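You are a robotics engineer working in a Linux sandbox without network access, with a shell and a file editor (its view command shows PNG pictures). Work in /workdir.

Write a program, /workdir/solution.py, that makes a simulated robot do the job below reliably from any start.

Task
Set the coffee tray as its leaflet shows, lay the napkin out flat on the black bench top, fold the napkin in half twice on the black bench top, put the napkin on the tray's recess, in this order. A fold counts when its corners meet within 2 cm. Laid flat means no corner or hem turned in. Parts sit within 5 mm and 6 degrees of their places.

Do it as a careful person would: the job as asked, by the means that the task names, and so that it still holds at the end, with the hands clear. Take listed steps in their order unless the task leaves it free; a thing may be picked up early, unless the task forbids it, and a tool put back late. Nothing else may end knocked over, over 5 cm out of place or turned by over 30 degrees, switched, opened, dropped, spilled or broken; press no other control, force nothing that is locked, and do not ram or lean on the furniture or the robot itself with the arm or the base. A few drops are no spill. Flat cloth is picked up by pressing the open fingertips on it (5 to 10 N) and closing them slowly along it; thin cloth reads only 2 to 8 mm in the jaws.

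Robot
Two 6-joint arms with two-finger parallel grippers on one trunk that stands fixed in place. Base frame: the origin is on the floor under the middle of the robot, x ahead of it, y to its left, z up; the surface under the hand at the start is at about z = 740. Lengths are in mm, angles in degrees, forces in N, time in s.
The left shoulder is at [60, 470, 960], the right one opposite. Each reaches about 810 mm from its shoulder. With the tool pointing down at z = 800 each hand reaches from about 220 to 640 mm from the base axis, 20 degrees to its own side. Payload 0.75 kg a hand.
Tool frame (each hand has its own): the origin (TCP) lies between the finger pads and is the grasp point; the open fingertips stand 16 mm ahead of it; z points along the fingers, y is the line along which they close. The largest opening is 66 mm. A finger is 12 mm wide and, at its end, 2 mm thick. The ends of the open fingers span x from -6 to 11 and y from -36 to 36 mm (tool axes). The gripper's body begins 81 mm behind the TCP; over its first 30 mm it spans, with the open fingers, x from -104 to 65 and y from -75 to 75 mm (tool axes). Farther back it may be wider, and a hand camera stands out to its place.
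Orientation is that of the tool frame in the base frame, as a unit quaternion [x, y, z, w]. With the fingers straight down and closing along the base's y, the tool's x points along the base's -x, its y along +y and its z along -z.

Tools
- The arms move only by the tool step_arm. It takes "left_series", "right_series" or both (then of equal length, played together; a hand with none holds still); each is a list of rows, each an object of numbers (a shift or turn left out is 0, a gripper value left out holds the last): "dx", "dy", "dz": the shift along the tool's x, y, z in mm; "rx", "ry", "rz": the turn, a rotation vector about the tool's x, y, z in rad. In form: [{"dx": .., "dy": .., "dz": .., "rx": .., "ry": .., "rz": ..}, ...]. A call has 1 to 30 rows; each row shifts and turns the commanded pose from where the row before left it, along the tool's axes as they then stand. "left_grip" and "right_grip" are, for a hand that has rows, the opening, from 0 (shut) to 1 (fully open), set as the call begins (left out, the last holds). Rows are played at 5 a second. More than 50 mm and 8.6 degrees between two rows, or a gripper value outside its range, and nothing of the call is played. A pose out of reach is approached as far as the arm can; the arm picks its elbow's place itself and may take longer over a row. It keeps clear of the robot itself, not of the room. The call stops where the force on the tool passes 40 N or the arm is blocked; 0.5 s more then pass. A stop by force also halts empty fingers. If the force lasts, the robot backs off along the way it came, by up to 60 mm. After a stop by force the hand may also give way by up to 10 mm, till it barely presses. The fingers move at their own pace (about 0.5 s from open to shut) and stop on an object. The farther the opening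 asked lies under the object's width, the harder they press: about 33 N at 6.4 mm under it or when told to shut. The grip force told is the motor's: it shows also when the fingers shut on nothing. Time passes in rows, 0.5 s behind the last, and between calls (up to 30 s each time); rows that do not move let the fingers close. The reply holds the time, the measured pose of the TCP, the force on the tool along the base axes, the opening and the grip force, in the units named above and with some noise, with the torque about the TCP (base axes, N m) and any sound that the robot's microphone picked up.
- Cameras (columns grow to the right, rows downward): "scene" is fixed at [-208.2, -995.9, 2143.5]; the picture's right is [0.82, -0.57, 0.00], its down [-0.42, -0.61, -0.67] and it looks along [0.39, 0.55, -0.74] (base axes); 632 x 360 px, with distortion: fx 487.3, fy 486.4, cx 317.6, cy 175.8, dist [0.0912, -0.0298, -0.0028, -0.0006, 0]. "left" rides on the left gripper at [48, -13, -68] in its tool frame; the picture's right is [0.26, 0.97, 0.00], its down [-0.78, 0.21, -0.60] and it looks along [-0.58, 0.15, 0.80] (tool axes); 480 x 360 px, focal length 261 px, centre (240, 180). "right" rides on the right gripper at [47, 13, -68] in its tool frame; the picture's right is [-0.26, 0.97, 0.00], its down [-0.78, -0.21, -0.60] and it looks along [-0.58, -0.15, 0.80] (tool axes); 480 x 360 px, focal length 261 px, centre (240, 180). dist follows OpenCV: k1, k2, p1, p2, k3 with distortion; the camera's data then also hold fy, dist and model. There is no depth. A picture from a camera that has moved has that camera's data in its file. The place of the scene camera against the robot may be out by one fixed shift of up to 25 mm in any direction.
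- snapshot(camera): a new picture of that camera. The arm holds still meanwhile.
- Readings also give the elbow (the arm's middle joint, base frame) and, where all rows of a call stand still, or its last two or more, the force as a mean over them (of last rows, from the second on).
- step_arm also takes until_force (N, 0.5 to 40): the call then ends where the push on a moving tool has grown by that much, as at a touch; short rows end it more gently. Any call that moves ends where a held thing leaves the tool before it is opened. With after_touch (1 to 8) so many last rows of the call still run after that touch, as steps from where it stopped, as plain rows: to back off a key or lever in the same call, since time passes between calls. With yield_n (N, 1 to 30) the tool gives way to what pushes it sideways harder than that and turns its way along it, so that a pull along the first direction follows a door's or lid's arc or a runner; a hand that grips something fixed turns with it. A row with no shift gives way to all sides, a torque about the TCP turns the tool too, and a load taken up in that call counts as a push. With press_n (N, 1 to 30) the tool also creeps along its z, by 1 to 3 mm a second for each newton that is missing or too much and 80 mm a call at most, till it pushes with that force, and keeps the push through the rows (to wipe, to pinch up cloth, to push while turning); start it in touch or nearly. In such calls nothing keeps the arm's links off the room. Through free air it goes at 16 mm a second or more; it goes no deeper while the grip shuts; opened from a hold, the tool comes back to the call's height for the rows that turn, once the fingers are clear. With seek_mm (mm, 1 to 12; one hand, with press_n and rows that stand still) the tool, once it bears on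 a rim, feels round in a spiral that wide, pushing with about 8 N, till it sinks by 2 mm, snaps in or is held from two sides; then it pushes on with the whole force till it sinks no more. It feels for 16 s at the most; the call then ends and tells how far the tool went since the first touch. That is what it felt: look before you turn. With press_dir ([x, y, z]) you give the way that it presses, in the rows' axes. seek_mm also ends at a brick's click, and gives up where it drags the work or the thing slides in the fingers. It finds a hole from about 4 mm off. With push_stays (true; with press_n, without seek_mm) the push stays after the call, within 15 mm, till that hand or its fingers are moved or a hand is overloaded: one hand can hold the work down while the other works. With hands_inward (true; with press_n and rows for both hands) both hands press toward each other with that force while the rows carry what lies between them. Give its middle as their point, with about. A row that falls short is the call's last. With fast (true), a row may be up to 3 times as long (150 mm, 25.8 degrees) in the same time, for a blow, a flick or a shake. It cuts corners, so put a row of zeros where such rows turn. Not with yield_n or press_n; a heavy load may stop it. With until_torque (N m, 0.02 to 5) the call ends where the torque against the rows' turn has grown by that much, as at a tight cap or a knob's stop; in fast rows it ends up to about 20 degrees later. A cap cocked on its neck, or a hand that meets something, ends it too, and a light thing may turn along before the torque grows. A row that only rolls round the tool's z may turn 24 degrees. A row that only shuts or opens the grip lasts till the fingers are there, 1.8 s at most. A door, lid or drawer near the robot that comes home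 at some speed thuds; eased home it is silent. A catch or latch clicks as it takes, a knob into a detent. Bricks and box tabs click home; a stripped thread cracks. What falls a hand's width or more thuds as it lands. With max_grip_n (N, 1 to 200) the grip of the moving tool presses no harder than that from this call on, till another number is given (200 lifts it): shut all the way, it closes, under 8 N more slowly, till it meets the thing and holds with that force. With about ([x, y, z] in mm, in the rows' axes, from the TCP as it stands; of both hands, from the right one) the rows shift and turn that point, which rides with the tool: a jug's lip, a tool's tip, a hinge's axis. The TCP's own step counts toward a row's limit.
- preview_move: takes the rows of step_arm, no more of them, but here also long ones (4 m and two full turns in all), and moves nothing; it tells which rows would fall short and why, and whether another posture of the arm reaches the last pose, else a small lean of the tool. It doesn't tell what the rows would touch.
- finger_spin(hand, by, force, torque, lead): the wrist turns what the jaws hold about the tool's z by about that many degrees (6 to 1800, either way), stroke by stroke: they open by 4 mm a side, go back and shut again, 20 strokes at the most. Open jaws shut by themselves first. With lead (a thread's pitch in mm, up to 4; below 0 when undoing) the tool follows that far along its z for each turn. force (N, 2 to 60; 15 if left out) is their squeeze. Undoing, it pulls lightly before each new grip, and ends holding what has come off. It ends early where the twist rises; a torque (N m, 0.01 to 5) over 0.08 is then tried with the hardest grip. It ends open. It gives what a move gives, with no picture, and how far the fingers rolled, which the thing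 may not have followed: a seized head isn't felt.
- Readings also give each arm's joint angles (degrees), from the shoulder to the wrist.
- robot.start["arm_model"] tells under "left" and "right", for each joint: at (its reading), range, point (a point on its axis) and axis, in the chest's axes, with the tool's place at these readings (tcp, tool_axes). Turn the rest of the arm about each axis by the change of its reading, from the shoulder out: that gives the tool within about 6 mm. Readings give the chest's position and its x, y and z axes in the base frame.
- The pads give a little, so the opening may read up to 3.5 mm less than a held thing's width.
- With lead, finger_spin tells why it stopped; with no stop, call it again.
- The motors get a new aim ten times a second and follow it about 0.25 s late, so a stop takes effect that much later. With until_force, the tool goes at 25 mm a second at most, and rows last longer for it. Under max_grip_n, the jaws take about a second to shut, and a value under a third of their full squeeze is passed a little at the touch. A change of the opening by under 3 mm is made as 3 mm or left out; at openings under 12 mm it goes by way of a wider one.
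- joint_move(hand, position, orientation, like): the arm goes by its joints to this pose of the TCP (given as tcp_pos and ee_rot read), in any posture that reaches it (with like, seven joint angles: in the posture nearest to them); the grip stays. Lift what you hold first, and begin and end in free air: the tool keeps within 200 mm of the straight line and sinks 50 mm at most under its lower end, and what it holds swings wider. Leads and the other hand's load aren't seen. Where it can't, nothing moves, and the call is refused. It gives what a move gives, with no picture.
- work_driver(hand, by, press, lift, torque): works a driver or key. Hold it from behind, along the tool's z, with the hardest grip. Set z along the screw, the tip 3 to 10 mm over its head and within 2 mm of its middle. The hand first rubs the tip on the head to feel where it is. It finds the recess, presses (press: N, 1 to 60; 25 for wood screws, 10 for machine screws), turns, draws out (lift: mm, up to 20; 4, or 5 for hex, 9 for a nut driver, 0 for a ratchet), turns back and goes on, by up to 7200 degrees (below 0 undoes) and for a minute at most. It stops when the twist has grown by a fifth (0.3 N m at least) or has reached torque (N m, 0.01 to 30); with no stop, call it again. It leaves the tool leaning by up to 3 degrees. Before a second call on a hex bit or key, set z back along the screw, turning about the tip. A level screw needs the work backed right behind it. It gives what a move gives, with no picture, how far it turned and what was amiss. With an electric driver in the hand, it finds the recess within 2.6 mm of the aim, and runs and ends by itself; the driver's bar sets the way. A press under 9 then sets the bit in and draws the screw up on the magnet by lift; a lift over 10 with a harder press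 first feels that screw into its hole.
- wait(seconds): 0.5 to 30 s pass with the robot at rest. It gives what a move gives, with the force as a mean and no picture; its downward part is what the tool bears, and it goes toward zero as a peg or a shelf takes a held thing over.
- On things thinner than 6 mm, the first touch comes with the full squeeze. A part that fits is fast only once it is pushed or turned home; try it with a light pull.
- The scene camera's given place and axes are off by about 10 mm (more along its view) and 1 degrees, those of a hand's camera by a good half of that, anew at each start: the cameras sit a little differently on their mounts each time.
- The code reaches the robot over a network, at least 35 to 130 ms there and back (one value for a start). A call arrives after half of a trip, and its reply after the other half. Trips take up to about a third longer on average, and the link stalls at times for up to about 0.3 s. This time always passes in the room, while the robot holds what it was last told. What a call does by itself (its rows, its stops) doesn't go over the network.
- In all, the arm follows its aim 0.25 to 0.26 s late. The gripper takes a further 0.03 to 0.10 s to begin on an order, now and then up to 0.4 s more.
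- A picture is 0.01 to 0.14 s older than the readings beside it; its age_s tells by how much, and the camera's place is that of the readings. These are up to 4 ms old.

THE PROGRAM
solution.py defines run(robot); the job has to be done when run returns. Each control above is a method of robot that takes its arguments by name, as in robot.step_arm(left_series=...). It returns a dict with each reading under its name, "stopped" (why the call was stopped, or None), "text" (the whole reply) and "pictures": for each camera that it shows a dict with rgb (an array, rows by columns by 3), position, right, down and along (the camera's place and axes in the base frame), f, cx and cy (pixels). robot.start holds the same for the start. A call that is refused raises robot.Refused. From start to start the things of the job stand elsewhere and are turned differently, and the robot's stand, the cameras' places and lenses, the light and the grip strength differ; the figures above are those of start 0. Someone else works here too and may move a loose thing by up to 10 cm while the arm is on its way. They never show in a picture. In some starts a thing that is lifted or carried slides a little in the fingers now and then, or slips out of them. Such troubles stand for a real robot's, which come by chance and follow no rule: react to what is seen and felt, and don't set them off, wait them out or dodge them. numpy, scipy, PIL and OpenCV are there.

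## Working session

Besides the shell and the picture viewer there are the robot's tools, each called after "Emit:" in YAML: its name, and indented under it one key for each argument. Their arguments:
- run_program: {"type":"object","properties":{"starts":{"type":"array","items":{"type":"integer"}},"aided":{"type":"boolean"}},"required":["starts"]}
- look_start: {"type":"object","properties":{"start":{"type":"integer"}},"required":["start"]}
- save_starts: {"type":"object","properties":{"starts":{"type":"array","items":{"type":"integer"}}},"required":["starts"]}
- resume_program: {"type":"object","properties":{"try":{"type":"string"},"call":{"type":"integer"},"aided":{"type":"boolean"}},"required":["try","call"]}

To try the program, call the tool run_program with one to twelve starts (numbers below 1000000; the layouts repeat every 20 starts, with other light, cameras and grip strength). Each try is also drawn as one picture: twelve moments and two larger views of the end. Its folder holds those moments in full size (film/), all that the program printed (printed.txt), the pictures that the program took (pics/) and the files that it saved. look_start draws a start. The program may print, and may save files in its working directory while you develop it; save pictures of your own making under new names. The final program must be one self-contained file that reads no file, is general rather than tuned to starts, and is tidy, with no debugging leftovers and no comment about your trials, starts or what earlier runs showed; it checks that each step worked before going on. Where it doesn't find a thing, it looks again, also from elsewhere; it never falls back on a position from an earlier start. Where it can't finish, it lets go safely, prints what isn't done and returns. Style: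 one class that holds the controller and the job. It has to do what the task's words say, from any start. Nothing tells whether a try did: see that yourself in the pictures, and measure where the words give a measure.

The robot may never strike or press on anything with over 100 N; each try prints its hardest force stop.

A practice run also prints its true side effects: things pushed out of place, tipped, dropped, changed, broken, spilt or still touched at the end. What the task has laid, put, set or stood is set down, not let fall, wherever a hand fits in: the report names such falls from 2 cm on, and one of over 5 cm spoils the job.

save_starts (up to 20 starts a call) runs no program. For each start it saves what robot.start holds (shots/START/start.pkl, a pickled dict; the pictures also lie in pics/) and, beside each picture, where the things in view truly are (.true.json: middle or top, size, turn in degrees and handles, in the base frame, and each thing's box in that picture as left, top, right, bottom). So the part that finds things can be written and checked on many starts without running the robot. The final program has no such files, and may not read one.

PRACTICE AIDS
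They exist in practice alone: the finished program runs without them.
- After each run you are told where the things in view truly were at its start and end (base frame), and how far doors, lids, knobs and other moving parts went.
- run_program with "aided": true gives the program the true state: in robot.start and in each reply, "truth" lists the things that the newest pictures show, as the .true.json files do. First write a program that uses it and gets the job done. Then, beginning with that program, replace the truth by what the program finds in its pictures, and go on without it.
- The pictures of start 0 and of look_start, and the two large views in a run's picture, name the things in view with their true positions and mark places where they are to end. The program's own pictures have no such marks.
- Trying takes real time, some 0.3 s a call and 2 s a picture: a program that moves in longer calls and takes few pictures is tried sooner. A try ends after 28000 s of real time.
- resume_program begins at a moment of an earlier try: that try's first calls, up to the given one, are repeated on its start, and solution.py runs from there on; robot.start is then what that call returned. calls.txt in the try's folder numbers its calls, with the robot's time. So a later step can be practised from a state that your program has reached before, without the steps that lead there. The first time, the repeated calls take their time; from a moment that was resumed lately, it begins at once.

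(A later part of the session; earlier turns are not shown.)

Emit:
run_program:
  starts: [0,1,2,3,4,5,7,13]
  aided: true

```text
start 0: the program ran to its end; ended at 255 s after 118 calls; force stops 0; side effects: none; picture: runs/090_start0/film.png
truly, at the start (base frame, mm): small water glass middle [610.0, -238.0, 776.0], turned -57.0 degrees; brass candle dish middle [503.0, -238.0, 746.0], turned -80.0 degrees; mini pumpkin middle [724.0, -266.0, 763.0], turned -94.0 degrees; red sugar pot middle [415.0, -242.0, 759.0], turned -90.0 degrees; little cream jug middle [333.0, -235.0, 766.0], turned -163.0 degrees; little saucer middle [381.0, -321.0, 748.0], turned -96.0 degrees; green coffee cup middle [298.0, -318.0, 765.0], turned -84.0 degrees; wooden sugar lid middle [482.0, -319.0, 753.0], turned -84.0 degrees; night light candle middle [590.0, -313.0, 751.0], turned -112.0 degrees; napkin middle [500.0, 206.0, 757.0], its own corners [[496.0, 313.0, 742.0], [491.0, 222.0, 740.0], [450.0, 119.0, 741.0], [461.0, 116.0, 743.0]], 21% lying open; black bench top top [545.0, 33.0, 740.0], turned 90.0 degrees; tray's recess top [391.0, -72.0, 748.0], turned -90.0 degrees; oak coffee tray middle [460.0, -72.0, 749.0], turned -90.0 degrees; raffia spool middle [395.0, -435.0, 754.0], turned -90.0 degrees; pin frog middle [315.0, -435.0, 750.0], turned -90.0 degrees; stem tape middle [475.0, -435.0, 749.0], turned -90.0 degrees
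truly, at the end (base frame, mm): small water glass middle [610.0, -238.0, 776.0], turned -57.0 degrees; brass candle dish middle [503.0, -238.0, 746.0], turned -80.0 degrees; mini pumpkin middle [724.0, -266.0, 763.0], turned -94.0 degrees; red sugar pot middle [415.0, -242.0, 759.0], turned -90.0 degrees; little cream jug middle [333.0, -235.0, 766.0], turned -163.0 degrees; little saucer middle [381.0, -321.0, 748.0], turned -96.0 degrees; green coffee cup middle [298.0, -318.0, 765.0], turned -84.0 degrees; wooden sugar lid middle [482.0, -319.0, 753.0], turned -84.0 degrees; night light candle middle [590.0, -313.0, 751.0], turned -112.0 degrees; napkin middle [381.0, 101.0, 756.0], its own corners [[500.0, -63.0, 762.0], [409.0, 152.0, 741.0], [265.0, 192.0, 741.0], [426.0, 72.0, 741.0]], 33% lying open; black bench top top [545.0, 33.0, 740.0], turned 90.0 degrees; tray's recess top [391.0, -72.0, 748.0], turned -90.0 degrees; pin frog middle [315.0, -435.0, 750.0], turned -90.0 degrees; raffia spool middle [395.0, -435.0, 754.0], turned -90.0 degrees; brown box right front ear middle [317.0, -592.0, 741.0], turned to -0.0 degrees (shut 90.0, open 0.0); brown box inner wall middle [430.0, -532.0, 741.0], turned to -0.0 degrees (shut 90.0, open 0.0)
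truly, parts that move: brown box right front ear turns from 90 (shut) to 0 (open) degrees: -0 at the start, -0 to -0 on the way, -0 at the end; brown box inner wall turns from 90 (shut) to 0 (open) degrees: -0 at the start, -0 to -0 on the way, -0 at the end

start 1: the program ran to its end; ended at 215 s after 111 calls; force stops 0; side effects: none; picture: runs/090_start1/film.png
truly, at the start (base frame, mm): small water glass middle [688.0, -274.0, 776.0], turned 17.0 degrees; brass candle dish middle [511.0, -239.0, 746.0], turned -103.0 degrees; mini pumpkin middle [604.0, -284.0, 763.0], turned -176.0 degrees; red sugar pot middle [408.0, -233.0, 759.0], turned -177.0 degrees; little cream jug middle [331.0, -224.0, 766.0], turned -93.0 degrees; little saucer middle [389.0, -319.0, 748.0], turned 1.0 degrees; green coffee cup middle [307.0, -320.0, 765.0], turned -90.0 degrees; wooden sugar lid middle [465.0, -320.0, 753.0], turned -90.0 degrees; night light candle middle [530.0, -308.0, 751.0], turned -99.0 degrees; napkin middle [443.0, 202.0, 761.0], its own corners [[493.0, 308.0, 741.0], [439.0, 227.0, 741.0], [359.0, 118.0, 741.0], [485.0, 200.0, 760.0]], 23% lying open; black bench top top [545.0, 33.0, 740.0], turned 90.0 degrees; tray's recess top [391.0, -72.0, 748.0], turned -90.0 degrees; oak coffee tray middle [460.0, -72.0, 749.0], turned -90.0 degrees; raffia spool middle [395.0, -435.0, 754.0], turned -90.0 degrees; pin frog middle [315.0, -435.0, 750.0], turned -90.0 degrees; stem tape middle [475.0, -435.0, 749.0], turned -90.0 degrees
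truly, at the end (base frame, mm): small water glass middle [688.0, -274.0, 776.0], turned 17.0 degrees; brass candle dish middle [511.0, -239.0, 746.0], turned -103.0 degrees; mini pumpkin middle [604.0, -284.0, 763.0], turned -176.0 degrees; red sugar pot middle [408.0, -233.0, 759.0], turned -177.0 degrees; little cream jug middle [331.0, -224.0, 766.0], turned -93.0 degrees; little saucer middle [389.0, -319.0, 748.0], turned 1.0 degrees; green coffee cup middle [307.0, -320.0, 765.0], turned -90.0 degrees; wooden sugar lid middle [465.0, -320.0, 753.0], turned -90.0 degrees; night light candle middle [530.0, -308.0, 751.0], turned -99.0 degrees; napkin middle [363.0, 138.0, 758.0], its own corners [[406.0, 169.0, 741.0], [363.0, 71.0, 741.0], [381.0, 97.0, 741.0], [355.0, 143.0, 743.0]], 23% lying open; black bench top top [545.0, 33.0, 740.0], turned 90.0 degrees; tray's recess top [391.0, -72.0, 748.0], turned -90.0 degrees; pin frog middle [315.0, -435.0, 750.0], turned -90.0 degrees; raffia spool middle [395.0, -435.0, 754.0], turned -90.0 degrees; brown box right front ear middle [317.0, -592.0, 741.0], turned to -0.0 degrees (shut 90.0, open 0.0); brown box inner wall middle [430.0, -532.0, 741.0], turned to -0.0 degrees (shut 90.0, open 0.0)
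truly, parts that move: brown box right front ear turns from 90 (shut) to 0 (open) degrees: -0 at the start, -0 to -0 on the way, -0 at the end; brown box inner wall turns from 90 (shut) to 0 (open) degrees: -0 at the start, -0 to -0 on the way, -0 at the end; brown box right side turns from 90 (shut) to 0 (open) degrees: -0 at the start, -0 to -0 on the way, -0 at the end

start 2: the program ran to its end; ended at 234 s after 124 calls; force stops 0; side effects: none; picture: runs/090_start2/film.png
truly, at the start (base frame, mm): small water glass middle [723.0, -265.0, 776.0], turned 140.0 degrees; brass candle dish middle [681.0, -425.0, 746.0], turned 75.0 degrees; mini pumpkin middle [696.0, -350.0, 763.0], turned 99.0 degrees; red sugar pot middle [354.0, -461.0, 759.0], turned -77.0 degrees; little cream jug middle [536.0, -343.0, 766.0], turned 96.0 degrees; little saucer middle [430.0, -359.0, 748.0], turned 71.0 degrees; green coffee cup middle [300.0, -361.0, 765.0], turned -79.0 degrees; wooden sugar lid middle [494.0, -455.0, 753.0], turned -147.0 degrees; night light candle middle [602.0, -407.0, 751.0], turned 108.0 degrees; napkin middle [416.0, 140.0, 760.0], its own corners [[466.0, 237.0, 741.0], [413.0, 145.0, 741.0], [336.0, 71.0, 741.0], [308.0, 143.0, 741.0]], 22% lying open; black bench top top [545.0, -67.0, 740.0], turned 90.0 degrees; tray's recess top [391.0, -172.0, 748.0], turned -90.0 degrees; oak coffee tray middle [460.0, -172.0, 749.0], turned -90.0 degrees; pin frog middle [315.0, -535.0, 750.0], turned -90.0 degrees; raffia spool middle [395.0, -535.0, 754.0], turned -90.0 degrees; stem tape middle [475.0, -535.0, 749.0], turned -90.0 degrees
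truly, at the end (base frame, mm): small water glass middle [723.0, -265.0, 776.0], turned 140.0 degrees; brass candle dish middle [681.0, -425.0, 746.0], turned 75.0 degrees; mini pumpkin middle [696.0, -350.0, 763.0], turned 99.0 degrees; red sugar pot middle [354.0, -461.0, 759.0], turned -77.0 degrees; little cream jug middle [536.0, -343.0, 766.0], turned 96.0 degrees; little saucer middle [430.0, -359.0, 748.0], turned 71.0 degrees; green coffee cup middle [300.0, -361.0, 765.0], turned -79.0 degrees; wooden sugar lid middle [494.0, -455.0, 753.0], turned -147.0 degrees; night light candle middle [602.0, -407.0, 751.0], turned 108.0 degrees; napkin middle [451.0, 322.0, 738.0], its own corners [[327.0, 294.0, 758.0], [442.0, 291.0, 750.0], [528.0, 159.0, 761.0], [424.0, 322.0, 747.0]], 28% lying open; tray's recess top [337.0, 194.0, 748.0], turned -105.0 degrees; pin frog middle [315.0, -535.0, 750.0], turned -90.0 degrees; raffia spool middle [395.0, -535.0, 754.0], turned -90.0 degrees; stem tape middle [475.0, -535.0, 749.0], turned -90.0 degrees; oak coffee tray middle [404.0, 176.0, 749.0], turned -105.0 degrees; brown box inner wall middle [430.0, -632.0, 741.0], turned to -0.0 degrees (shut 90.0, open 0.0)
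truly, parts that move: brown box inner wall turns from 90 (shut) to 0 (open) degrees: -0 at the start, -0 to -0 on the way, -0 at the end

start 3: the program ran to its end; ended at 223 s after 111 calls; force stops 0; side effects: none; picture: runs/090_start3/film.png
truly, at the start (base frame, mm): small water glass middle [720.0, -286.0, 776.0], turned -63.0 degrees; brass candle dish middle [595.0, -343.0, 746.0], turned 164.0 degrees; mini pumpkin middle [755.0, -382.0, 763.0], turned -146.0 degrees; red sugar pot middle [467.0, -345.0, 759.0], turned -162.0 degrees; little cream jug middle [367.0, -344.0, 766.0], turned -61.0 degrees; little saucer middle [387.0, -420.0, 748.0], turned -90.0 degrees; green coffee cup middle [287.0, -413.0, 765.0], turned -95.0 degrees; wooden sugar lid middle [465.0, -420.0, 753.0], turned -90.0 degrees; night light candle middle [578.0, -421.0, 751.0], turned 58.0 degrees; napkin middle [404.0, 101.0, 757.0], its own corners [[471.0, 205.0, 748.0], [407.0, 130.0, 741.0], [288.0, 36.0, 741.0], [438.0, 72.0, 760.0]], 24% lying open; black bench top top [545.0, -67.0, 740.0], turned 90.0 degrees; tray's recess top [391.0, -172.0, 748.0], turned -90.0 degrees; raffia spool middle [395.0, -535.0, 754.0], turned -90.0 degrees; pin frog middle [315.0, -535.0, 750.0], turned -90.0 degrees; stem tape middle [475.0, -535.0, 749.0], turned -90.0 degrees; oak coffee tray middle [460.0, -172.0, 749.0], turned -90.0 degrees
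truly, at the end (base frame, mm): small water glass middle [720.0, -286.0, 776.0], turned -63.0 degrees; brass candle dish middle [595.0, -343.0, 746.0], turned 164.0 degrees; mini pumpkin middle [755.0, -382.0, 763.0], turned -146.0 degrees; red sugar pot middle [467.0, -345.0, 759.0], turned -162.0 degrees; little cream jug middle [367.0, -344.0, 766.0], turned -61.0 degrees; little saucer middle [387.0, -420.0, 748.0], turned -90.0 degrees; green coffee cup middle [287.0, -413.0, 765.0], turned -95.0 degrees; wooden sugar lid middle [465.0, -420.0, 753.0], turned -90.0 degrees; night light candle middle [578.0, -421.0, 751.0], turned 58.0 degrees; napkin middle [338.0, 80.0, 759.0], its own corners [[410.0, -69.0, 762.0], [359.0, 37.0, 747.0], [371.0, 153.0, 741.0], [387.0, 59.0, 741.0]], 25% lying open; black bench top top [545.0, -67.0, 740.0], turned 90.0 degrees; tray's recess top [391.0, -172.0, 748.0], turned -90.0 degrees; pin frog middle [315.0, -535.0, 750.0], turned -90.0 degrees; raffia spool middle [395.0, -535.0, 754.0], turned -90.0 degrees; stem tape middle [475.0, -535.0, 749.0], turned -90.0 degrees; brown box inner wall middle [430.0, -632.0, 741.0], turned to -0.0 degrees (shut 90.0, open 0.0)
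truly, parts that move: brown box inner wall turns from 90 (shut) to 0 (open) degrees: -0 at the start, -0 to -0 on the way, -0 at the end

start 4: the program ran to its end; ended at 214 s after 109 calls; force stops 0; side effects: none; picture: runs/090_start4/film.png
truly, at the start (base frame, mm): small water glass middle [683.0, -231.0, 776.0], turned 0.0 degrees; brass candle dish middle [420.0, -241.0, 746.0], turned -72.0 degrees; mini pumpkin middle [682.0, -311.0, 763.0], turned -70.0 degrees; red sugar pot middle [596.0, -243.0, 759.0], turned 176.0 degrees; little cream jug middle [295.0, -237.0, 766.0], turned -77.0 degrees; little saucer middle [389.0, -357.0, 748.0], turned -179.0 degrees; green coffee cup middle [300.0, -314.0, 765.0], turned -94.0 degrees; wooden sugar lid middle [507.0, -251.0, 753.0], turned -83.0 degrees; night light candle middle [527.0, -328.0, 751.0], turned -95.0 degrees; napkin middle [486.0, 178.0, 761.0], its own corners [[517.0, 292.0, 745.0], [486.0, 199.0, 741.0], [412.0, 49.0, 741.0], [525.0, 215.0, 771.0]], 26% lying open; black bench top top [545.0, 33.0, 740.0], turned 90.0 degrees; tray's recess top [391.0, -72.0, 748.0], turned -90.0 degrees; oak coffee tray middle [460.0, -72.0, 749.0], turned -90.0 degrees; raffia spool middle [395.0, -435.0, 754.0], turned -90.0 degrees; pin frog middle [315.0, -435.0, 750.0], turned -90.0 degrees; stem tape middle [475.0, -435.0, 749.0], turned -90.0 degrees
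truly, at the end (base frame, mm): small water glass middle [683.0, -231.0, 776.0], turned 0.0 degrees; brass candle dish middle [420.0, -241.0, 746.0], turned -72.0 degrees; mini pumpkin middle [682.0, -311.0, 763.0], turned -70.0 degrees; red sugar pot middle [596.0, -243.0, 759.0], turned 176.0 degrees; little cream jug middle [295.0, -237.0, 766.0], turned -77.0 degrees; little saucer middle [389.0, -357.0, 748.0], turned -179.0 degrees; green coffee cup middle [300.0, -314.0, 765.0], turned -94.0 degrees; wooden sugar lid middle [507.0, -251.0, 753.0], turned -83.0 degrees; night light candle middle [527.0, -328.0, 751.0], turned -95.0 degrees; napkin middle [339.0, 113.0, 758.0], its own corners [[338.0, 32.0, 770.0], [258.0, 67.0, 741.0], [401.0, 249.0, 760.0], [296.0, 67.0, 743.0]], 28% lying open; black bench top top [545.0, 33.0, 740.0], turned 90.0 degrees; tray's recess top [391.0, -72.0, 748.0], turned -90.0 degrees; pin frog middle [315.0, -435.0, 750.0], turned -90.0 degrees; raffia spool middle [395.0, -435.0, 754.0], turned -90.0 degrees; brown box right front ear middle [317.0, -592.0, 741.0], turned to -0.0 degrees (shut 90.0, open 0.0); brown box inner wall middle [430.0, -532.0, 741.0], turned to -0.0 degrees (shut 90.0, open 0.0)
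truly, parts that move: brown box right front ear turns from 90 (shut) to 0 (open) degrees: -0 at the start, -0 to -0 on the way, -0 at the end; brown box inner wall turns from 90 (shut) to 0 (open) degrees: -0 at the start, -0 to -0 on the way, -0 at the end; brown box front wall turns from 90 (shut) to 0 (open) degrees: -0 at the start, -0 to -0 on the way, -0 at the end

start 5: the program ran to its end; ended at 227 s after 110 calls; force stops 0; side effects: none; picture: runs/090_start5/film.png
truly, at the start (base frame, mm): small water glass middle [592.0, -371.0, 776.0], turned -83.0 degrees; brass candle dish middle [503.0, -337.0, 746.0], turned -104.0 degrees; mini pumpkin middle [707.0, -294.0, 763.0], turned 153.0 degrees; red sugar pot middle [420.0, -341.0, 759.0], turned -178.0 degrees; little cream jug middle [336.0, -332.0, 766.0], turned -57.0 degrees; little saucer middle [422.0, -421.0, 748.0], turned -30.0 degrees; green coffee cup middle [322.0, -438.0, 765.0], turned -36.0 degrees; wooden sugar lid middle [747.0, -380.0, 753.0], turned -152.0 degrees; night light candle middle [532.0, -440.0, 751.0], turned 93.0 degrees; napkin middle [428.0, 58.0, 759.0], its own corners [[449.0, 180.0, 742.0], [434.0, 80.0, 741.0], [342.0, -50.0, 741.0], [469.0, 58.0, 751.0]], 22% lying open; black bench top top [545.0, -67.0, 740.0], turned 90.0 degrees; tray's recess top [391.0, -172.0, 748.0], turned -90.0 degrees; oak coffee tray middle [460.0, -172.0, 749.0], turned -90.0 degrees; raffia spool middle [395.0, -535.0, 754.0], turned -90.0 degrees; pin frog middle [315.0, -535.0, 750.0], turned -90.0 degrees; stem tape middle [475.0, -535.0, 749.0], turned -90.0 degrees
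truly, at the end (base frame, mm): small water glass middle [592.0, -371.0, 776.0], turned -83.0 degrees; brass candle dish middle [503.0, -337.0, 746.0], turned -104.0 degrees; mini pumpkin middle [707.0, -294.0, 763.0], turned 153.0 degrees; red sugar pot middle [420.0, -341.0, 759.0], turned -178.0 degrees; little cream jug middle [336.0, -332.0, 766.0], turned -57.0 degrees; little saucer middle [422.0, -421.0, 748.0], turned -30.0 degrees; green coffee cup middle [322.0, -438.0, 765.0], turned -36.0 degrees; wooden sugar lid middle [747.0, -380.0, 753.0], turned -152.0 degrees; night light candle middle [532.0, -440.0, 751.0], turned 93.0 degrees; napkin middle [325.0, 81.0, 759.0], its own corners [[290.0, 20.0, 741.0], [347.0, 169.0, 743.0], [305.0, 111.0, 741.0], [296.0, -75.0, 759.0]], 27% lying open; black bench top top [545.0, -67.0, 740.0], turned 90.0 degrees; tray's recess top [391.0, -172.0, 748.0], turned -90.0 degrees; pin frog middle [315.0, -535.0, 750.0], turned -90.0 degrees; raffia spool middle [395.0, -535.0, 754.0], turned -90.0 degrees; stem tape middle [475.0, -535.0, 749.0], turned -90.0 degrees; oak coffee tray middle [460.0, -172.0, 749.0], turned -90.0 degrees
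truly, parts that move: brown box inner wall turns from 90 (shut) to 0 (open) degrees: -0 at the start, -0 to -0 on the way, -0 at the end

start 7: the program ran to its end; ended at 214 s after 107 calls; force stops 0; side effects: none; picture: runs/090_start7/film.png
truly, at the start (base frame, mm): small water glass middle [581.0, -346.0, 776.0], turned -99.0 degrees; brass candle dish middle [508.0, -340.0, 746.0], turned -91.0 degrees; mini pumpkin middle [552.0, -435.0, 763.0], turned -37.0 degrees; red sugar pot middle [428.0, -341.0, 759.0], turned -105.0 degrees; little cream jug middle [346.0, -338.0, 766.0], turned 2.0 degrees; little saucer middle [395.0, -426.0, 748.0], turned -90.0 degrees; green coffee cup middle [302.0, -416.0, 765.0], turned -82.0 degrees; wooden sugar lid middle [465.0, -420.0, 753.0], turned -90.0 degrees; night light candle middle [730.0, -271.0, 751.0], turned -150.0 degrees; napkin middle [502.0, 84.0, 755.0], its own corners [[531.0, 180.0, 741.0], [486.0, 103.0, 740.0], [418.0, 3.0, 741.0], [510.0, 64.0, 776.0]], 23% lying open; black bench top top [545.0, -67.0, 740.0], turned 90.0 degrees; tray's recess top [391.0, -172.0, 748.0], turned -90.0 degrees; stem tape middle [475.0, -535.0, 749.0], turned -90.0 degrees; raffia spool middle [395.0, -535.0, 754.0], turned -90.0 degrees; votive middle [555.0, -530.0, 753.0], turned -90.0 degrees; oak coffee tray middle [460.0, -172.0, 749.0], turned -90.0 degrees
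truly, at the end (base frame, mm): small water glass middle [581.0, -346.0, 776.0], turned -99.0 degrees; brass candle dish middle [508.0, -340.0, 746.0], turned -91.0 degrees; mini pumpkin middle [552.0, -435.0, 763.0], turned -37.0 degrees; red sugar pot middle [428.0, -341.0, 759.0], turned -105.0 degrees; little cream jug middle [346.0, -338.0, 766.0], turned 2.0 degrees; little saucer middle [395.0, -426.0, 748.0], turned -90.0 degrees; green coffee cup middle [302.0, -416.0, 765.0], turned -82.0 degrees; wooden sugar lid middle [465.0, -420.0, 753.0], turned -90.0 degrees; night light candle middle [730.0, -271.0, 751.0], turned -150.0 degrees; napkin middle [318.0, 79.0, 758.0], its own corners [[371.0, 75.0, 741.0], [343.0, 71.0, 748.0], [309.0, -56.0, 755.0], [353.0, 59.0, 743.0]], 23% lying open; black bench top top [545.0, -67.0, 740.0], turned 90.0 degrees; tray's recess top [391.0, -172.0, 748.0], turned -90.0 degrees; pin frog middle [315.0, -535.0, 750.0], turned -90.0 degrees; raffia spool middle [395.0, -535.0, 754.0], turned -90.0 degrees; stem tape middle [475.0, -535.0, 749.0], turned -90.0 degrees; brown box inner wall middle [430.0, -632.0, 741.0], turned to -0.0 degrees (shut 90.0, open 0.0)
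truly, parts that move: brown box inner wall turns from 90 (shut) to 0 (open) degrees: -0 at the start, -0 to -0 on the way, -0 at the end

start 13: the program ran to its end; ended at 262 s after 124 calls; force stops 0; side effects: none; picture: runs/090_start13/film.png
truly, at the start (base frame, mm): small water glass middle [597.0, -153.0, 776.0], turned -92.0 degrees; brass candle dish middle [509.0, -164.0, 746.0], turned -83.0 degrees; mini pumpkin middle [604.0, -225.0, 763.0], turned -86.0 degrees; red sugar pot middle [414.0, -143.0, 759.0], turned -74.0 degrees; little cream jug middle [334.0, -129.0, 766.0], turned 69.0 degrees; little saucer middle [387.0, -220.0, 748.0], turned -90.0 degrees; green coffee cup middle [300.0, -226.0, 765.0], turned 106.0 degrees; wooden sugar lid middle [471.0, -234.0, 753.0], turned 0.0 degrees; night light candle middle [682.0, -209.0, 751.0], turned 21.0 degrees; napkin middle [478.0, 300.0, 755.0], its own corners [[500.0, 413.0, 741.0], [460.0, 335.0, 741.0], [339.0, 251.0, 741.0], [481.0, 225.0, 745.0]], 26% lying open; black bench top top [545.0, 133.0, 740.0], turned 90.0 degrees; tray's recess top [391.0, 28.0, 748.0], turned -90.0 degrees; oak coffee tray middle [460.0, 28.0, 749.0], turned -90.0 degrees; pin frog middle [315.0, -335.0, 750.0], turned -90.0 degrees; raffia spool middle [395.0, -335.0, 754.0], turned -90.0 degrees; stem tape middle [475.0, -335.0, 749.0], turned -90.0 degrees
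truly, at the end (base frame, mm): small water glass middle [597.0, -153.0, 776.0], turned -92.0 degrees; brass candle dish middle [509.0, -164.0, 746.0], turned -83.0 degrees; mini pumpkin middle [604.0, -225.0, 763.0], turned -86.0 degrees; red sugar pot middle [414.0, -143.0, 759.0], turned -74.0 degrees; little cream jug middle [334.0, -129.0, 766.0], turned 69.0 degrees; little saucer middle [387.0, -220.0, 748.0], turned -90.0 degrees; green coffee cup middle [300.0, -226.0, 765.0], turned 106.0 degrees; wooden sugar lid middle [471.0, -234.0, 753.0], turned 0.0 degrees; night light candle middle [682.0, -209.0, 751.0], turned 21.0 degrees; napkin middle [416.0, 320.0, 759.0], its own corners [[488.0, 397.0, 741.0], [307.0, 203.0, 759.0], [422.0, 403.0, 766.0], [353.0, 327.0, 765.0]], 31% lying open; black bench top top [545.0, 133.0, 740.0], turned 90.0 degrees; tray's recess top [361.0, 253.0, 748.0], turned -120.0 degrees; brown box right front ear middle [317.0, -492.0, 741.0], turned to -0.0 degrees (shut 90.0, open 0.0); pin frog middle [315.0, -335.0, 750.0], turned -90.0 degrees; raffia spool middle [395.0, -335.0, 754.0], turned -90.0 degrees; brown box inner wall middle [430.0, -432.0, 741.0], turned to -0.0 degrees (shut 90.0, open 0.0)
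truly, parts that move: brown box right front ear turns from 90 (shut) to 0 (open) degrees: -0 at the start, -0 to -0 on the way, -0 at the end; brown box inner wall turns from 90 (shut) to 0 (open) degrees: -0 at the start, -0 to -0 on the way, -0 at the end; brown box front wall turns from 90 (shut) to 0 (open) degrees: -0 at the start, -0 to -0 on the way, -0 at the end; brown box left front ear turns from 90 (shut) to 0 (open) degrees: -0 at the start, -0 to -0 on the way, -0 at the end
```

```bash
cd /workdir; for s in 0 2 13; do echo == $s; cut -c1-190 runs/090_start$s/log.txt | grep -v "CHECKPOINT\|press\|TRUTH near"; done
```

```text
== 0
   3.1 #2 TY -72
   9.6 #7 TRUTH survey 0.21 [[237, 270, 2], [232, 179, 0], [191, 76, 1], [202, 73, 3]] 0.21 803.0
   9.6 #7 kite [268.  71.]
   9.6 #7 TRUTH from [[-31, 199, 2], [-36, 108, 0], [-77, 5, 1], [-66, 2, 3]] 0.21 803.0
  24.5 #16 firm left 2.7 [4.87 0.86 2.11] [-2.9, 3.7, 11.5] 115 -65 0
  42.9 #22 lowest [  67.   29. -233.] 0.1
  42.9 #22 TRUTH low [[5, 2, -26], [-51, -70, 35], [-59, -31, 207], [-18, -12, 157]] 0.11 1452.0
  46.2 #23 REFUSED it found no way there; nothing moved
  57.0 #28 lowest [  55.   36. -258.] 1.1
  57.0 #28 TRUTH low [[5, 1, -26], [-33, -68, 43], [-44, -38, 222], [-7, -2, 162]] 0.1 1433.0
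  57.0 #28 REFUSED it found no way there; nothing moved
  68.0 #33 lowest [   8.   47. -287.] 5.5
  68.0 #33 TRUTH low [[1, 15, -30], [32, -45, 41], [-7, -62, 244], [10, 3, 153]] 0.08 1434.0
  68.0 #33 REFUSED it found no way there; nothing moved
  86.3 #41 TRUTH survey 0.32 [[11, 147, 9], [132, 120, 1], [143, -37, 9], [143, 192, 1]] 0.33 797.0
  86.3 #41 kite [136. 164.]
  86.3 #41 TRUTH from [[-124, -16, 9], [-3, -43, 1], [7, -201, 9], [7, 28, 1]] 0.33 797.0
 102.6 #48 firm left 0.0 [ 0.49 -0.41  1.85] [-0.2, -1.1, 12.6] -120 -120 0
 105.1 #50 kite [185.  14.]
 105.1 #50 TRUTH from [[-173, 133, 9], [-53, 108, 2], [-36, -50, 13], [-40, 185, 1]] 0.35 797.0
 118.3 #57 firm left 2.0 [ 1.9  -0.82  1.89] [-3.3, 3.6, 8.8] 179 -91 0
 135.7 #63 lowest [  15.  -20. -246.] 19.5
 135.7 #63 TRUTH low [[-14, -37, -44], [-42, 31, 1], [3, 59, 245], [-97, 35, 89]] 0.11 1443.0
 146.4 #68 lowest [   8.  -30. -252.] 10.2
 146.4 #68 TRUTH low [[40, 16, -29], [-43, -3, 18], [-7, 70, 222], [-76, 27, 113]] 0.11 1446.0
 164.6 #74 lowest [  57.   12. -277.] 1.3
 164.6 #74 TRUTH low [[10, 10, -25], [-88, -17, 42], [-100, 14, 248], [-45, -22, 97]] 0.11 1437.0
 164.6 #74 REFUSED it found no way there; nothing moved
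 184.0 #82 TRUTH survey 0.26 [[95, 230, 4], [110, 2, 15], [6, -15, 1], [107, 95, 6]] 0.28 794.0
 184.0 #82 kite [105. 199.]
 184.0 #82 TRUTH from [[-9, 31, 4], [5, -196, 15], [-98, -214, 1], [2, -103, 6]] 0.28 794.0
 198.2 #89 firm left 2.0 [ 0.56 -2.36  1.97] [-4.0, 1.3, 10.2] -82 -82 0
 213.8 #95 lowest [ -19.  -25. -299.] 22.5
 213.8 #95 TRUTH low [[-3, 40, 278], [18, 44, 53], [-27, -9, -38], [17, 60, 74]] 0.11 1440.0
 224.4 #100 lowest [ -12.  -28. -307.] 23.6
 224.4 #100 TRUTH low [[-18, 22, 300], [-3, 38, 54], [-32, -12, -37], [13, 78, 70]] 0.11 1428.0
 235.1 #105 lowest [  44.   -8. -343.] 5.2
 235.1 #105 TRUTH low [[-63, -2, 360], [-11, -16, 85], [4, 0, -29], [-59, -36, 90]] 0.1 1437.0
 235.1 #105 REFUSED it found no way there; nothing moved
 254.3 #113 TRUTH survey 0.26 [[241, -105, 22], [150, 109, 1], [6, 149, 1], [167, 29, 1]] 0.33 788.0
 254.3 #113 RESULT budget
== 2
   2.2 #2 TY -172
   8.8 #7 TRUTH survey 0.22 [[208, 294, 1], [155, 202, 1], [78, 128, 1], [50, 200, 1]] 0.22 808.0
   8.8 #7 kite [142. 117.]
   8.8 #7 TRUTH from [[66, 177, 1], [13, 85, 1], [-63, 11, 1], [-91, 83, 1]] 0.22 808.0
  20.1 #14 firm left 4.4 [-3.34 -3.82  3.26] [-1.8, -0.9, 12.7] 111 -69 0
  37.9 #20 lowest [  -3.   62. -226.] 1.4
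  37.9 #20 TRUTH low [[-42, 11, -24], [62, -72, -5], [-33, -85, 146], [-17, -60, 102]] 0.13 1444.0
  37.9 #20 REFUSED it found no way there; nothing moved
  48.4 #25 lowest [  -1.   52. -246.] 1.0
  48.4 #25 TRUTH low [[-39, 26, -22], [45, -71, -2], [-44, -72, 174], [-20, -55, 107]] 0.12 1430.0
  48.4 #25 REFUSED it found no way there; nothing moved
  59.0 #30 lowest [  14.   63. -273.] 0.2
  59.0 #30 TRUTH low [[-39, 14, -24], [-17, -103, 12], [-80, -96, 236], [-44, -75, 113]] 0.12 1430.0
  59.0 #30 REFUSED it found no way there; nothing moved
  77.0 #38 TRUTH survey 0.31 [[35, 248, 5], [80, 117, 1], [43, -55, 16], [123, 39, 3]] 0.33 798.0
  77.0 #38 kite [ 59. 218.]
  77.0 #38 TRUTH from [[-23, 30, 5], [21, -100, 1], [-15, -273, 16], [64, -178, 3]] 0.33 798.0
  91.3 #46 firm left 2.0 [ 2.15 -1.33  2.85] [-1.8, 3.5, 12.4] -57 -57 0
 106.0 #52 lowest [ -10.  -31. -286.] 29.0
 106.0 #52 TRUTH low [[-3, 53, 254], [39, 34, 75], [-46, -16, -43], [65, -3, 76]] 0.1 1451.0
 116.5 #57 lowest [ -17.  -59. -320.] 8.3
 116.5 #57 TRUTH low [[-20, 59, 298], [12, 61, 82], [-9, -13, -21], [44, 92, 92]] 0.1 1437.0
 116.5 #57 REFUSED it found no way there; nothing moved
 127.1 #62 lowest [  63.   25. -336.] 0.9
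 127.1 #62 TRUTH low [[-96, -37, 356], [-41, -34, 83], [19, 11, -29], [-73, -23, 88]] 0.1 1445.0
 127.1 #62 REFUSED it found no way there; nothing moved
 145.4 #70 TRUTH survey 0.31 [[200, -81, 12], [142, 85, 3], [74, 262, 6], [119, 104, 3]] 0.35 787.0
 145.4 #70 kite [ 99. 238.]
 145.4 #70 TRUTH from [[101, -319, 12], [43, -152, 3], [-24, 24, 6], [20, -133, 3]] 0.35 787.0
 156.6 #76 firm left 2.7 [ 1.31 -1.81  3.06] [-2.0, 0.8, 13.4] -46 -46 0
 171.1 #82 lowest [ -35.   30. -407.] 1.4
 171.1 #82 TRUTH low [[-35, -10, -3], [69, 24, 144], [23, -23, 428], [37, 4, 149]] 0.08 1437.0
 171.1 #82 REFUSED it found no way there; nothing moved
 181.9 #87 lowest [ -48.   23. -402.] 3.1
 181.9 #87 TRUTH low [[-35, -11, -3], [51, 44, 146], [46, -3, 417], [31, 13, 149]] 0.07 1420.0
 181.9 #87 REFUSED it found no way there; nothing moved
 192.4 #92 lowest [ -55.   21. -393.] 2.9
 192.4 #92 TRUTH low [[-35, -12, -4], [60, 37, 144], [50, 4, 391], [33, 9, 146]] 0.08 1401.0
 192.4 #92 REFUSED it found no way there; nothing moved
 210.6 #100 TRUTH survey 0.98 [[48, 402, 22], [194, 382, 19], [248, 218, 14], [166, 377, 10]] 0.25 770.0
 210.6 #100 faults 0.98 [3.  0.6 1.  3. ] [311. 281. 335. 197.] [0. 0. 0. 5.] [403. 396.]
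 210.6 #100 DRAG 1 [7.2 2.6 2.5 7.6] [1 0 1 1]
 234.3 #116 TRUTH survey 1.09 [[69, 351, 18], [184, 348, 10], [270, 216, 21], [166, 379, 7]] 0.28 771.0
 234.3 #116 RESULT budget
== 13
   3.5 #2 TY 28
  10.1 #7 TRUTH survey 0.25 [[243, 268, 1], [203, 190, 1], [82, 106, 1], [224, 80, 5]] 0.26 793.0
  10.1 #7 kite [237. 240.]
  10.1 #7 TRUTH from [[6, 28, 1], [-33, -49, 1], [-154, -133, 1], [-12, -159, 5]] 0.26 793.0
  24.2 #14 firm left 2.7 [1.79 1.68 3.18] [-4.3, 1.4, 13.4] -105 75 0
  39.7 #20 lowest [  24.   12. -277.] 5.0
  39.7 #20 TRUTH low [[-36, 10, 254], [-44, -22, 122], [4, 11, -28], [2, -18, 85]] 0.1 1456.0
  42.7 #21 REFUSED it found no way there; nothing moved
  61.0 #27 lowest [  10.   26. -264.] 38.0
  61.0 #27 TRUTH low [[-45, -30, 253], [24, -30, 105], [1, -61, -52], [-4, -1, 49]] 0.1 1435.0
  71.5 #32 lowest [  14.  -40. -304.] 6.2
  71.5 #32 TRUTH low [[-38, 24, 324], [5, 40, 120], [22, 15, -29], [-37, 38, 71]] 0.09 1444.0
  71.5 #32 REFUSED it found no way there; nothing moved
  90.0 #40 TRUTH survey 0.30 [[92, 264, 24], [102, 64, 36], [71, -86, 9], [-13, 30, -23]] 0.36 799.0
  90.0 #40 kite [101.  82.]
  90.0 #40 TRUTH from [[-8, 182, 24], [1, -17, 36], [-29, -168, 9], [-114, -51, -23]] 0.36 799.0
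 104.1 #48 firm left 7.2 [4.15 1.25 3.3 ] [-1.1, 1.8, 9.1] 148 -32 0
 122.4 #54 lowest [  58.  -28. -192.] 0.0
 122.4 #54 TRUTH low [[-100, -12, -16], [-76, 41, 208], [-82, 30, 22], [25, 31, 11]] 0.14 1443.0
 122.4 #54 REFUSED it found no way there; nothing moved
 140.6 #60 lowest [  56.   49. -278.] 1.0
 140.6 #60 TRUTH low [[-12, -68, 33], [-71, -31, 290], [-76, -78, 81], [30, 15, -12]] 0.15 1436.0
 144.0 #61 REFUSED it found no way there; nothing moved
 154.9 #66 lowest [  35.   -9. -309.] 11.8
 154.9 #66 TRUTH low [[-15, -12, 51], [-47, 30, 313], [-60, -4, 90], [26, 20, -38]] 0.15 1429.0
 173.1 #74 TRUTH survey 0.16 [[81, -77, 9], [132, 31, 1], [-51, -7, -2], [108, -62, 9]] 0.28 813.0
 173.1 #74 kite [125.  11.]
 173.1 #74 TRUTH from [[-43, -88, 9], [7, 20, 1], [-176, -18, -2], [-16, -73, 9]] 0.28 813.0
 187.8 #81 firm left 6.8 [2.31 0.12 4.77] [-1.8, 1.4, 8.1] -134 -92 18
 189.9 #82 STOPPED stopped in row 5 (left hand): the held thing left the tool; the commanded pose is now the measured one []
 192.4 #84 kite [119.  13.]
 192.4 #84 TRUTH from [[-36, -89, 9], [7, 24, 1], [-169, -21, -2], [-10, -76, 9]] 0.28 808.0
 205.4 #93 firm left 8.8 [3.92 0.7  4.08] [-1.5, 0.9, 9.8] -99 -93 12
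 221.3 #99 lowest [  25.  -21. -368.] 2.7
 221.3 #99 TRUTH low [[-24, -6, 132], [-38, 35, 350], [-59, 36, 137], [-19, -20, -8]] 0.12 1419.0
 221.3 #99 REFUSED it found no way there; nothing moved
 231.9 #104 lowest [  11.  -40. -374.] 0.3
 231.9 #104 TRUTH low [[-1, 1, 126], [-36, 36, 363], [-88, 130, 180], [-35, -18, -6]] 0.13 1413.0
 231.9 #104 REFUSED it found no way there; nothing moved
 242.5 #109 lowest [  28.  -46. -376.] 5.2
 242.5 #109 TRUTH low [[-18, 31, 123], [-47, 35, 376], [-94, 101, 184], [-33, -18, -1]] 0.13 1420.0
 242.5 #109 REFUSED it found no way there; nothing moved
 262.3 #117 TRUTH survey 0.82 [[231, 252, 1], [50, 58, 19], [165, 258, 26], [96, 182, 25]] 0.31 785.0
 262.3 #117 RESULT budget
```

```bash
cd /workdir && ls && wc -l src/*.py && cat src/60_cloth.py
```

```text
__pycache__
dev
exp
pics
runs
shots
solution.py
src
start0
    79 src/00_head.py
    90 src/05_helpers.py
   244 src/10_arm.py
   113 src/20_camera.py
   236 src/30_tray.py
    73 src/40_room.py
   189 src/42_parts_see.py
   291 src/45_parts_move.py
   126 src/50_napkin.py
   167 src/60_cloth.py
   288 src/65_spread.py
   161 src/70_fold.py
    46 src/80_dev.py
     4 src/90_run.py
  2107 total

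    # ---------------------------------------------------------------- handling cloth

    def tip(self, hand):
        position, axes = self.pose(hand)
        return position + axes @ TIP

    def leaning(self, hand, tip, heading):
        """Tool pose with the fingertips at or near `tip`, leaning no more than the reach and the hand's slant ask for."""
        outward = bearing(tip - self.shoulder(hand))
        roll = np.clip(outward - heading, -162, 162)
        leans = sorted(np.arange(-40.0, 95.0), key=lambda lean: abs(lean - self.slant[hand]))
        for short in np.arange(0.0, 300.0, 5.0):
            near = tip - short * direction(outward)
            for lean in leans if short == 0 else np.arange(20.0, 95.0, 3.0):
                axes = tool_axes(outward, lean) @ turn("z", roll)
                q = self.joints_for(hand, near - axes @ TIP, axes)
                if q[1] < JOINT_HIGH[1] - 3 and 32 < q[2] < 150 and abs(q[3]) < 90 and 16 < q[4] < 112:
                    if lean < 20 or self.clearance(near - axes @ TIP, axes, 0) > 4:
                        return near - axes @ TIP, axes
                    if lean > self.slant[hand]:
                        break
        return tip - axes @ TIP, axes

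    def steady(self, paths):
        """Smooths joint paths over a hanging cloth's period, so that they do not set it swinging."""
        weights = np.convolve(np.full(5, 0.2), np.full(4, 0.25))
        padded = {hand: np.array([self.joints(hand)] * 7 + path + path[-1:] * 7) for hand, path in paths.items()}
        return {hand: list(np.stack([np.convolve(q, weights, "valid") for q in path.T], 1)) for hand, path in padded.items()}

    def carry(self, ways, step=26.0, **options):
        """Leads one hand or both along waypoints, each a point and the bearing in which the held cloth leaves it."""
        marks = {}
        for hand, way in ways.items():
            rows = [np.r_[self.tip(hand), self.heading[hand]]]
            for point, inward in way:
                heading = rows[-1][3] + wrap(inward + self.twist[hand] - rows[-1][3])
                roll = heading - bearing(point - self.shoulder(hand))
                rows.append(np.r_[point, heading - 360 * np.sign(roll) * (abs(roll) > 205)])
            marks[hand] = np.array(rows)
        moves = np.array([np.diff(m, axis=0) for m in marks.values()])
        counts = np.maximum(length(moves[..., :3]) / step, np.abs(moves[..., 3]) / 7.0).max(0)
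        times = np.concatenate([k + np.arange(1, n + 1) / n for k, n in enumerate(np.ceil(counts + 1e-6))])
        paths = {}
        for hand, m in marks.items():
            samples = np.stack([np.interp(times, np.arange(len(m)), column) for column in m.T], 1)
            first = self.pose(hand)[1]
            rest = spin_vector(self.leaning(hand, m[0, :3], m[0, 3])[1].T @ first)
            paths[hand] = []
            for t, row in zip(times, samples):
                position, axes = self.leaning(hand, row[:3], row[3])
                tip, axes = position + axes @ TIP, axes @ spin(rest * max(0.0, 1 - t))
                paths[hand].append(self.joints_for(hand, tip - axes @ TIP, axes))
            self.heading[hand] = m[-1, 3]
        return self.follow(self.steady(paths), **options)

    def pivot(self, hand, axes):
        """Turns the tool about its fingertips."""
        tip, start = self.tip(hand), self.pose(hand)[1]
        rotation = spin_vector(axes @ start.T)
        turns = [spin(k * rotation) @ start for k in np.linspace(0, 1, int(length(rotation) / 7) + 2)[1:]]
        return self.follow({hand: [self.joints_for(hand, tip - now @ TIP, now) for now in turns]}, rest=3)

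    def pinch_pose(self, hand, point, line):
        """Heading and tool orientation, with level jaws, that reach a point on the bench; nearly along `line`."""
        outward = bearing(point - self.shoulder(hand))
        best = None
        for change, reverse in itertools.product(sorted(range(-90, 91, 6), key=abs), (0, 180)):
            way = outward + wrap(wrap(line + change - outward, 180) + reverse)
            for tilt in sorted(range(-45, 52, 3), key=abs) if abs(way - outward) < 145 else ():
                axes, cost = tool_axes(way, tilt), abs(tilt) + 0.5 * abs(change) + reverse / 9
                if best is not None and cost >= best[0]:
                    break
                at = point - axes @ TIP
                if (all(self.reaches(hand, at + z * UP, axes, 3) for z in (0, 30)) and self.room_beside(hand, at, axes) > 12
                        and self.clearance(at, axes, 46, (), point[2] > BENCH_Z + 3) > 5):
                    best = cost, way, axes
        return best and best[1:]

    def hover(self, hand, point, axes, gap, height=12.0):
        """Brings the fingertips down to just over a point on the bench."""
        at = point - axes @ TIP
        if length((self.tip(hand) - point)[:2]) > 60 or length(spin_vector(self.pose(hand)[1].T @ axes)) > 25:
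            self.swing_to(hand, at + 50 * UP - 30 * axes[:, 2], axes, gap=gap)
        self.line_to(hand, at + (height + 14) * UP, axes, gap=gap)
        self.line_to(hand, at + (height + 1) * UP, axes, step=8, rest=2)
        self.settle(hand, at + height * UP, axes, TIP, within=(2.0, max(1.0, height / 3), 1.0), tries=4)

    def touch_down(self, hand, point, axes, gap, force):
        """Presses the fingertips on a point of the cloth."""
        self.hover(hand, point, axes, gap)
        self.line_to(hand, point + 3 * UP - axes @ TIP, axes, step=5)
        return self.bear_down(hand, force, point[2] + 2)

    def slide(self, hand, shift, force=0.0, step=10.0, **options):
        """Moves the fingertips level by `shift`, bearing down with the given force."""
        start = self.pose(hand)
        path = self.straight(hand, start, (start[0] + shift, start[1]), step)
        return self.follow({hand: [q + self.give(hand, q, -force * UP) for q in path]}, **options)

    def pinch(self, hand, point, inward, gap=36.0, press=6.0):
        """Presses the open fingertips on the cloth and closes them slowly; tells whether they hold it.

        The pleat that they raise runs along the bearing `inward`.
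        """
        pose = self.pinch_pose(hand, point, inward)
        if pose is None:
            return False
        self.heading[hand], axes = pose
        self.twist[hand] = wrap(pose[0] - inward)
        self.touch_down(hand, point, axes, gap, press)
        say = lambda tag: self.log(tag, hand, self.gap[hand], self.tip(hand) - point, self.reply[hand + "_ft_force"], round(inward), round(self.heading[hand]), round(np.degrees(np.arccos(-axes[2, 2])))) #DEV
        say("press") #DEV
        self.set_gap(hand, 0, max_grip_n=7)
        self.set_gap(hand, 0, max_grip_n=200)
        say("firm") #DEV
        return self.holds_cloth(hand)

    def holds_cloth(self, hand):
        return 0.15 < self.gap[hand] < 15

    def let_go(self, hand, gap=36.0):
        """Opens the fingers and draws them off the cloth."""
        self.set_gap(hand, gap)
        position, axes = self.pose(hand)
        self.line_to(hand, position + [0, 0, 50] - 30 * axes[:, 2])

    def ease_off(self, hands, gap=36.0):
        """Lets go on the bench: the fingertips press as they open, which spreads their pleat again."""
        for hand in hands:
            self.bear_down(hand, 3.0, BENCH_Z + 4)
            self.set_gap(hand, gap)
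        for hand in hands:
            position, axes = self.pose(hand)
            self.line_to(hand, position + 20 * UP - 5 * axes[:, 2], step=8)
            self.line_to(hand, position + 35 * UP - 60 * axes[:, 2])

    def put_down(self, hands=("left", "right")):
        """Sets down what these hands still hold of the napkin; the right hand then goes out of the way."""
        for hand in hands:
            if self.gap[hand] < 20:
                if self.holds_cloth(hand) and self.tip(hand)[2] < BENCH_Z + 20:
                    self.ease_off([hand])
                else:
                    self.let_go(hand)
        if "right" in hands:
            self.park("right")

    def drag(self, point, shift, skim=0.0, hand="left"):
        """Draws the napkin along by the shut fingertips, which first skim up to `point` over it."""
        way = unit(shift)
        poses = [self.pinch_pose(hand, place, bearing(way)) for place in (point - skim * way, point + shift)]
        if None in poses:
            return False
        self.heading[hand], axes = max(poses, key=lambda pose: pose[1][2, 2])
        self.hover(hand, point - skim * way, axes, 0, 4.0 if skim else 12.0)
        self.line_to(hand, point + 3 * UP - axes @ TIP, axes, step=10, rest=1)
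        self.bear_down(hand, 4.0, point[2] + 2)
        self.slide(hand, shift, 4.0, rest=1)
        self.line_to(hand, self.pose(hand)[0] + 45 * UP)
        return True

    def shift_napkin(self, outline, shift, hand="left", floor=BENCH_Z):
        """Draws the napkin along by the edge that leads, in line with its middle so that it does not turn."""
        offsets = outline.points - outline.middle
        edge = outline.points[np.argmax(unit(offsets) @ unit(shift))]
        return self.drag(at_height(edge, floor) - 22 * unit(shift), shift, hand=hand)
```

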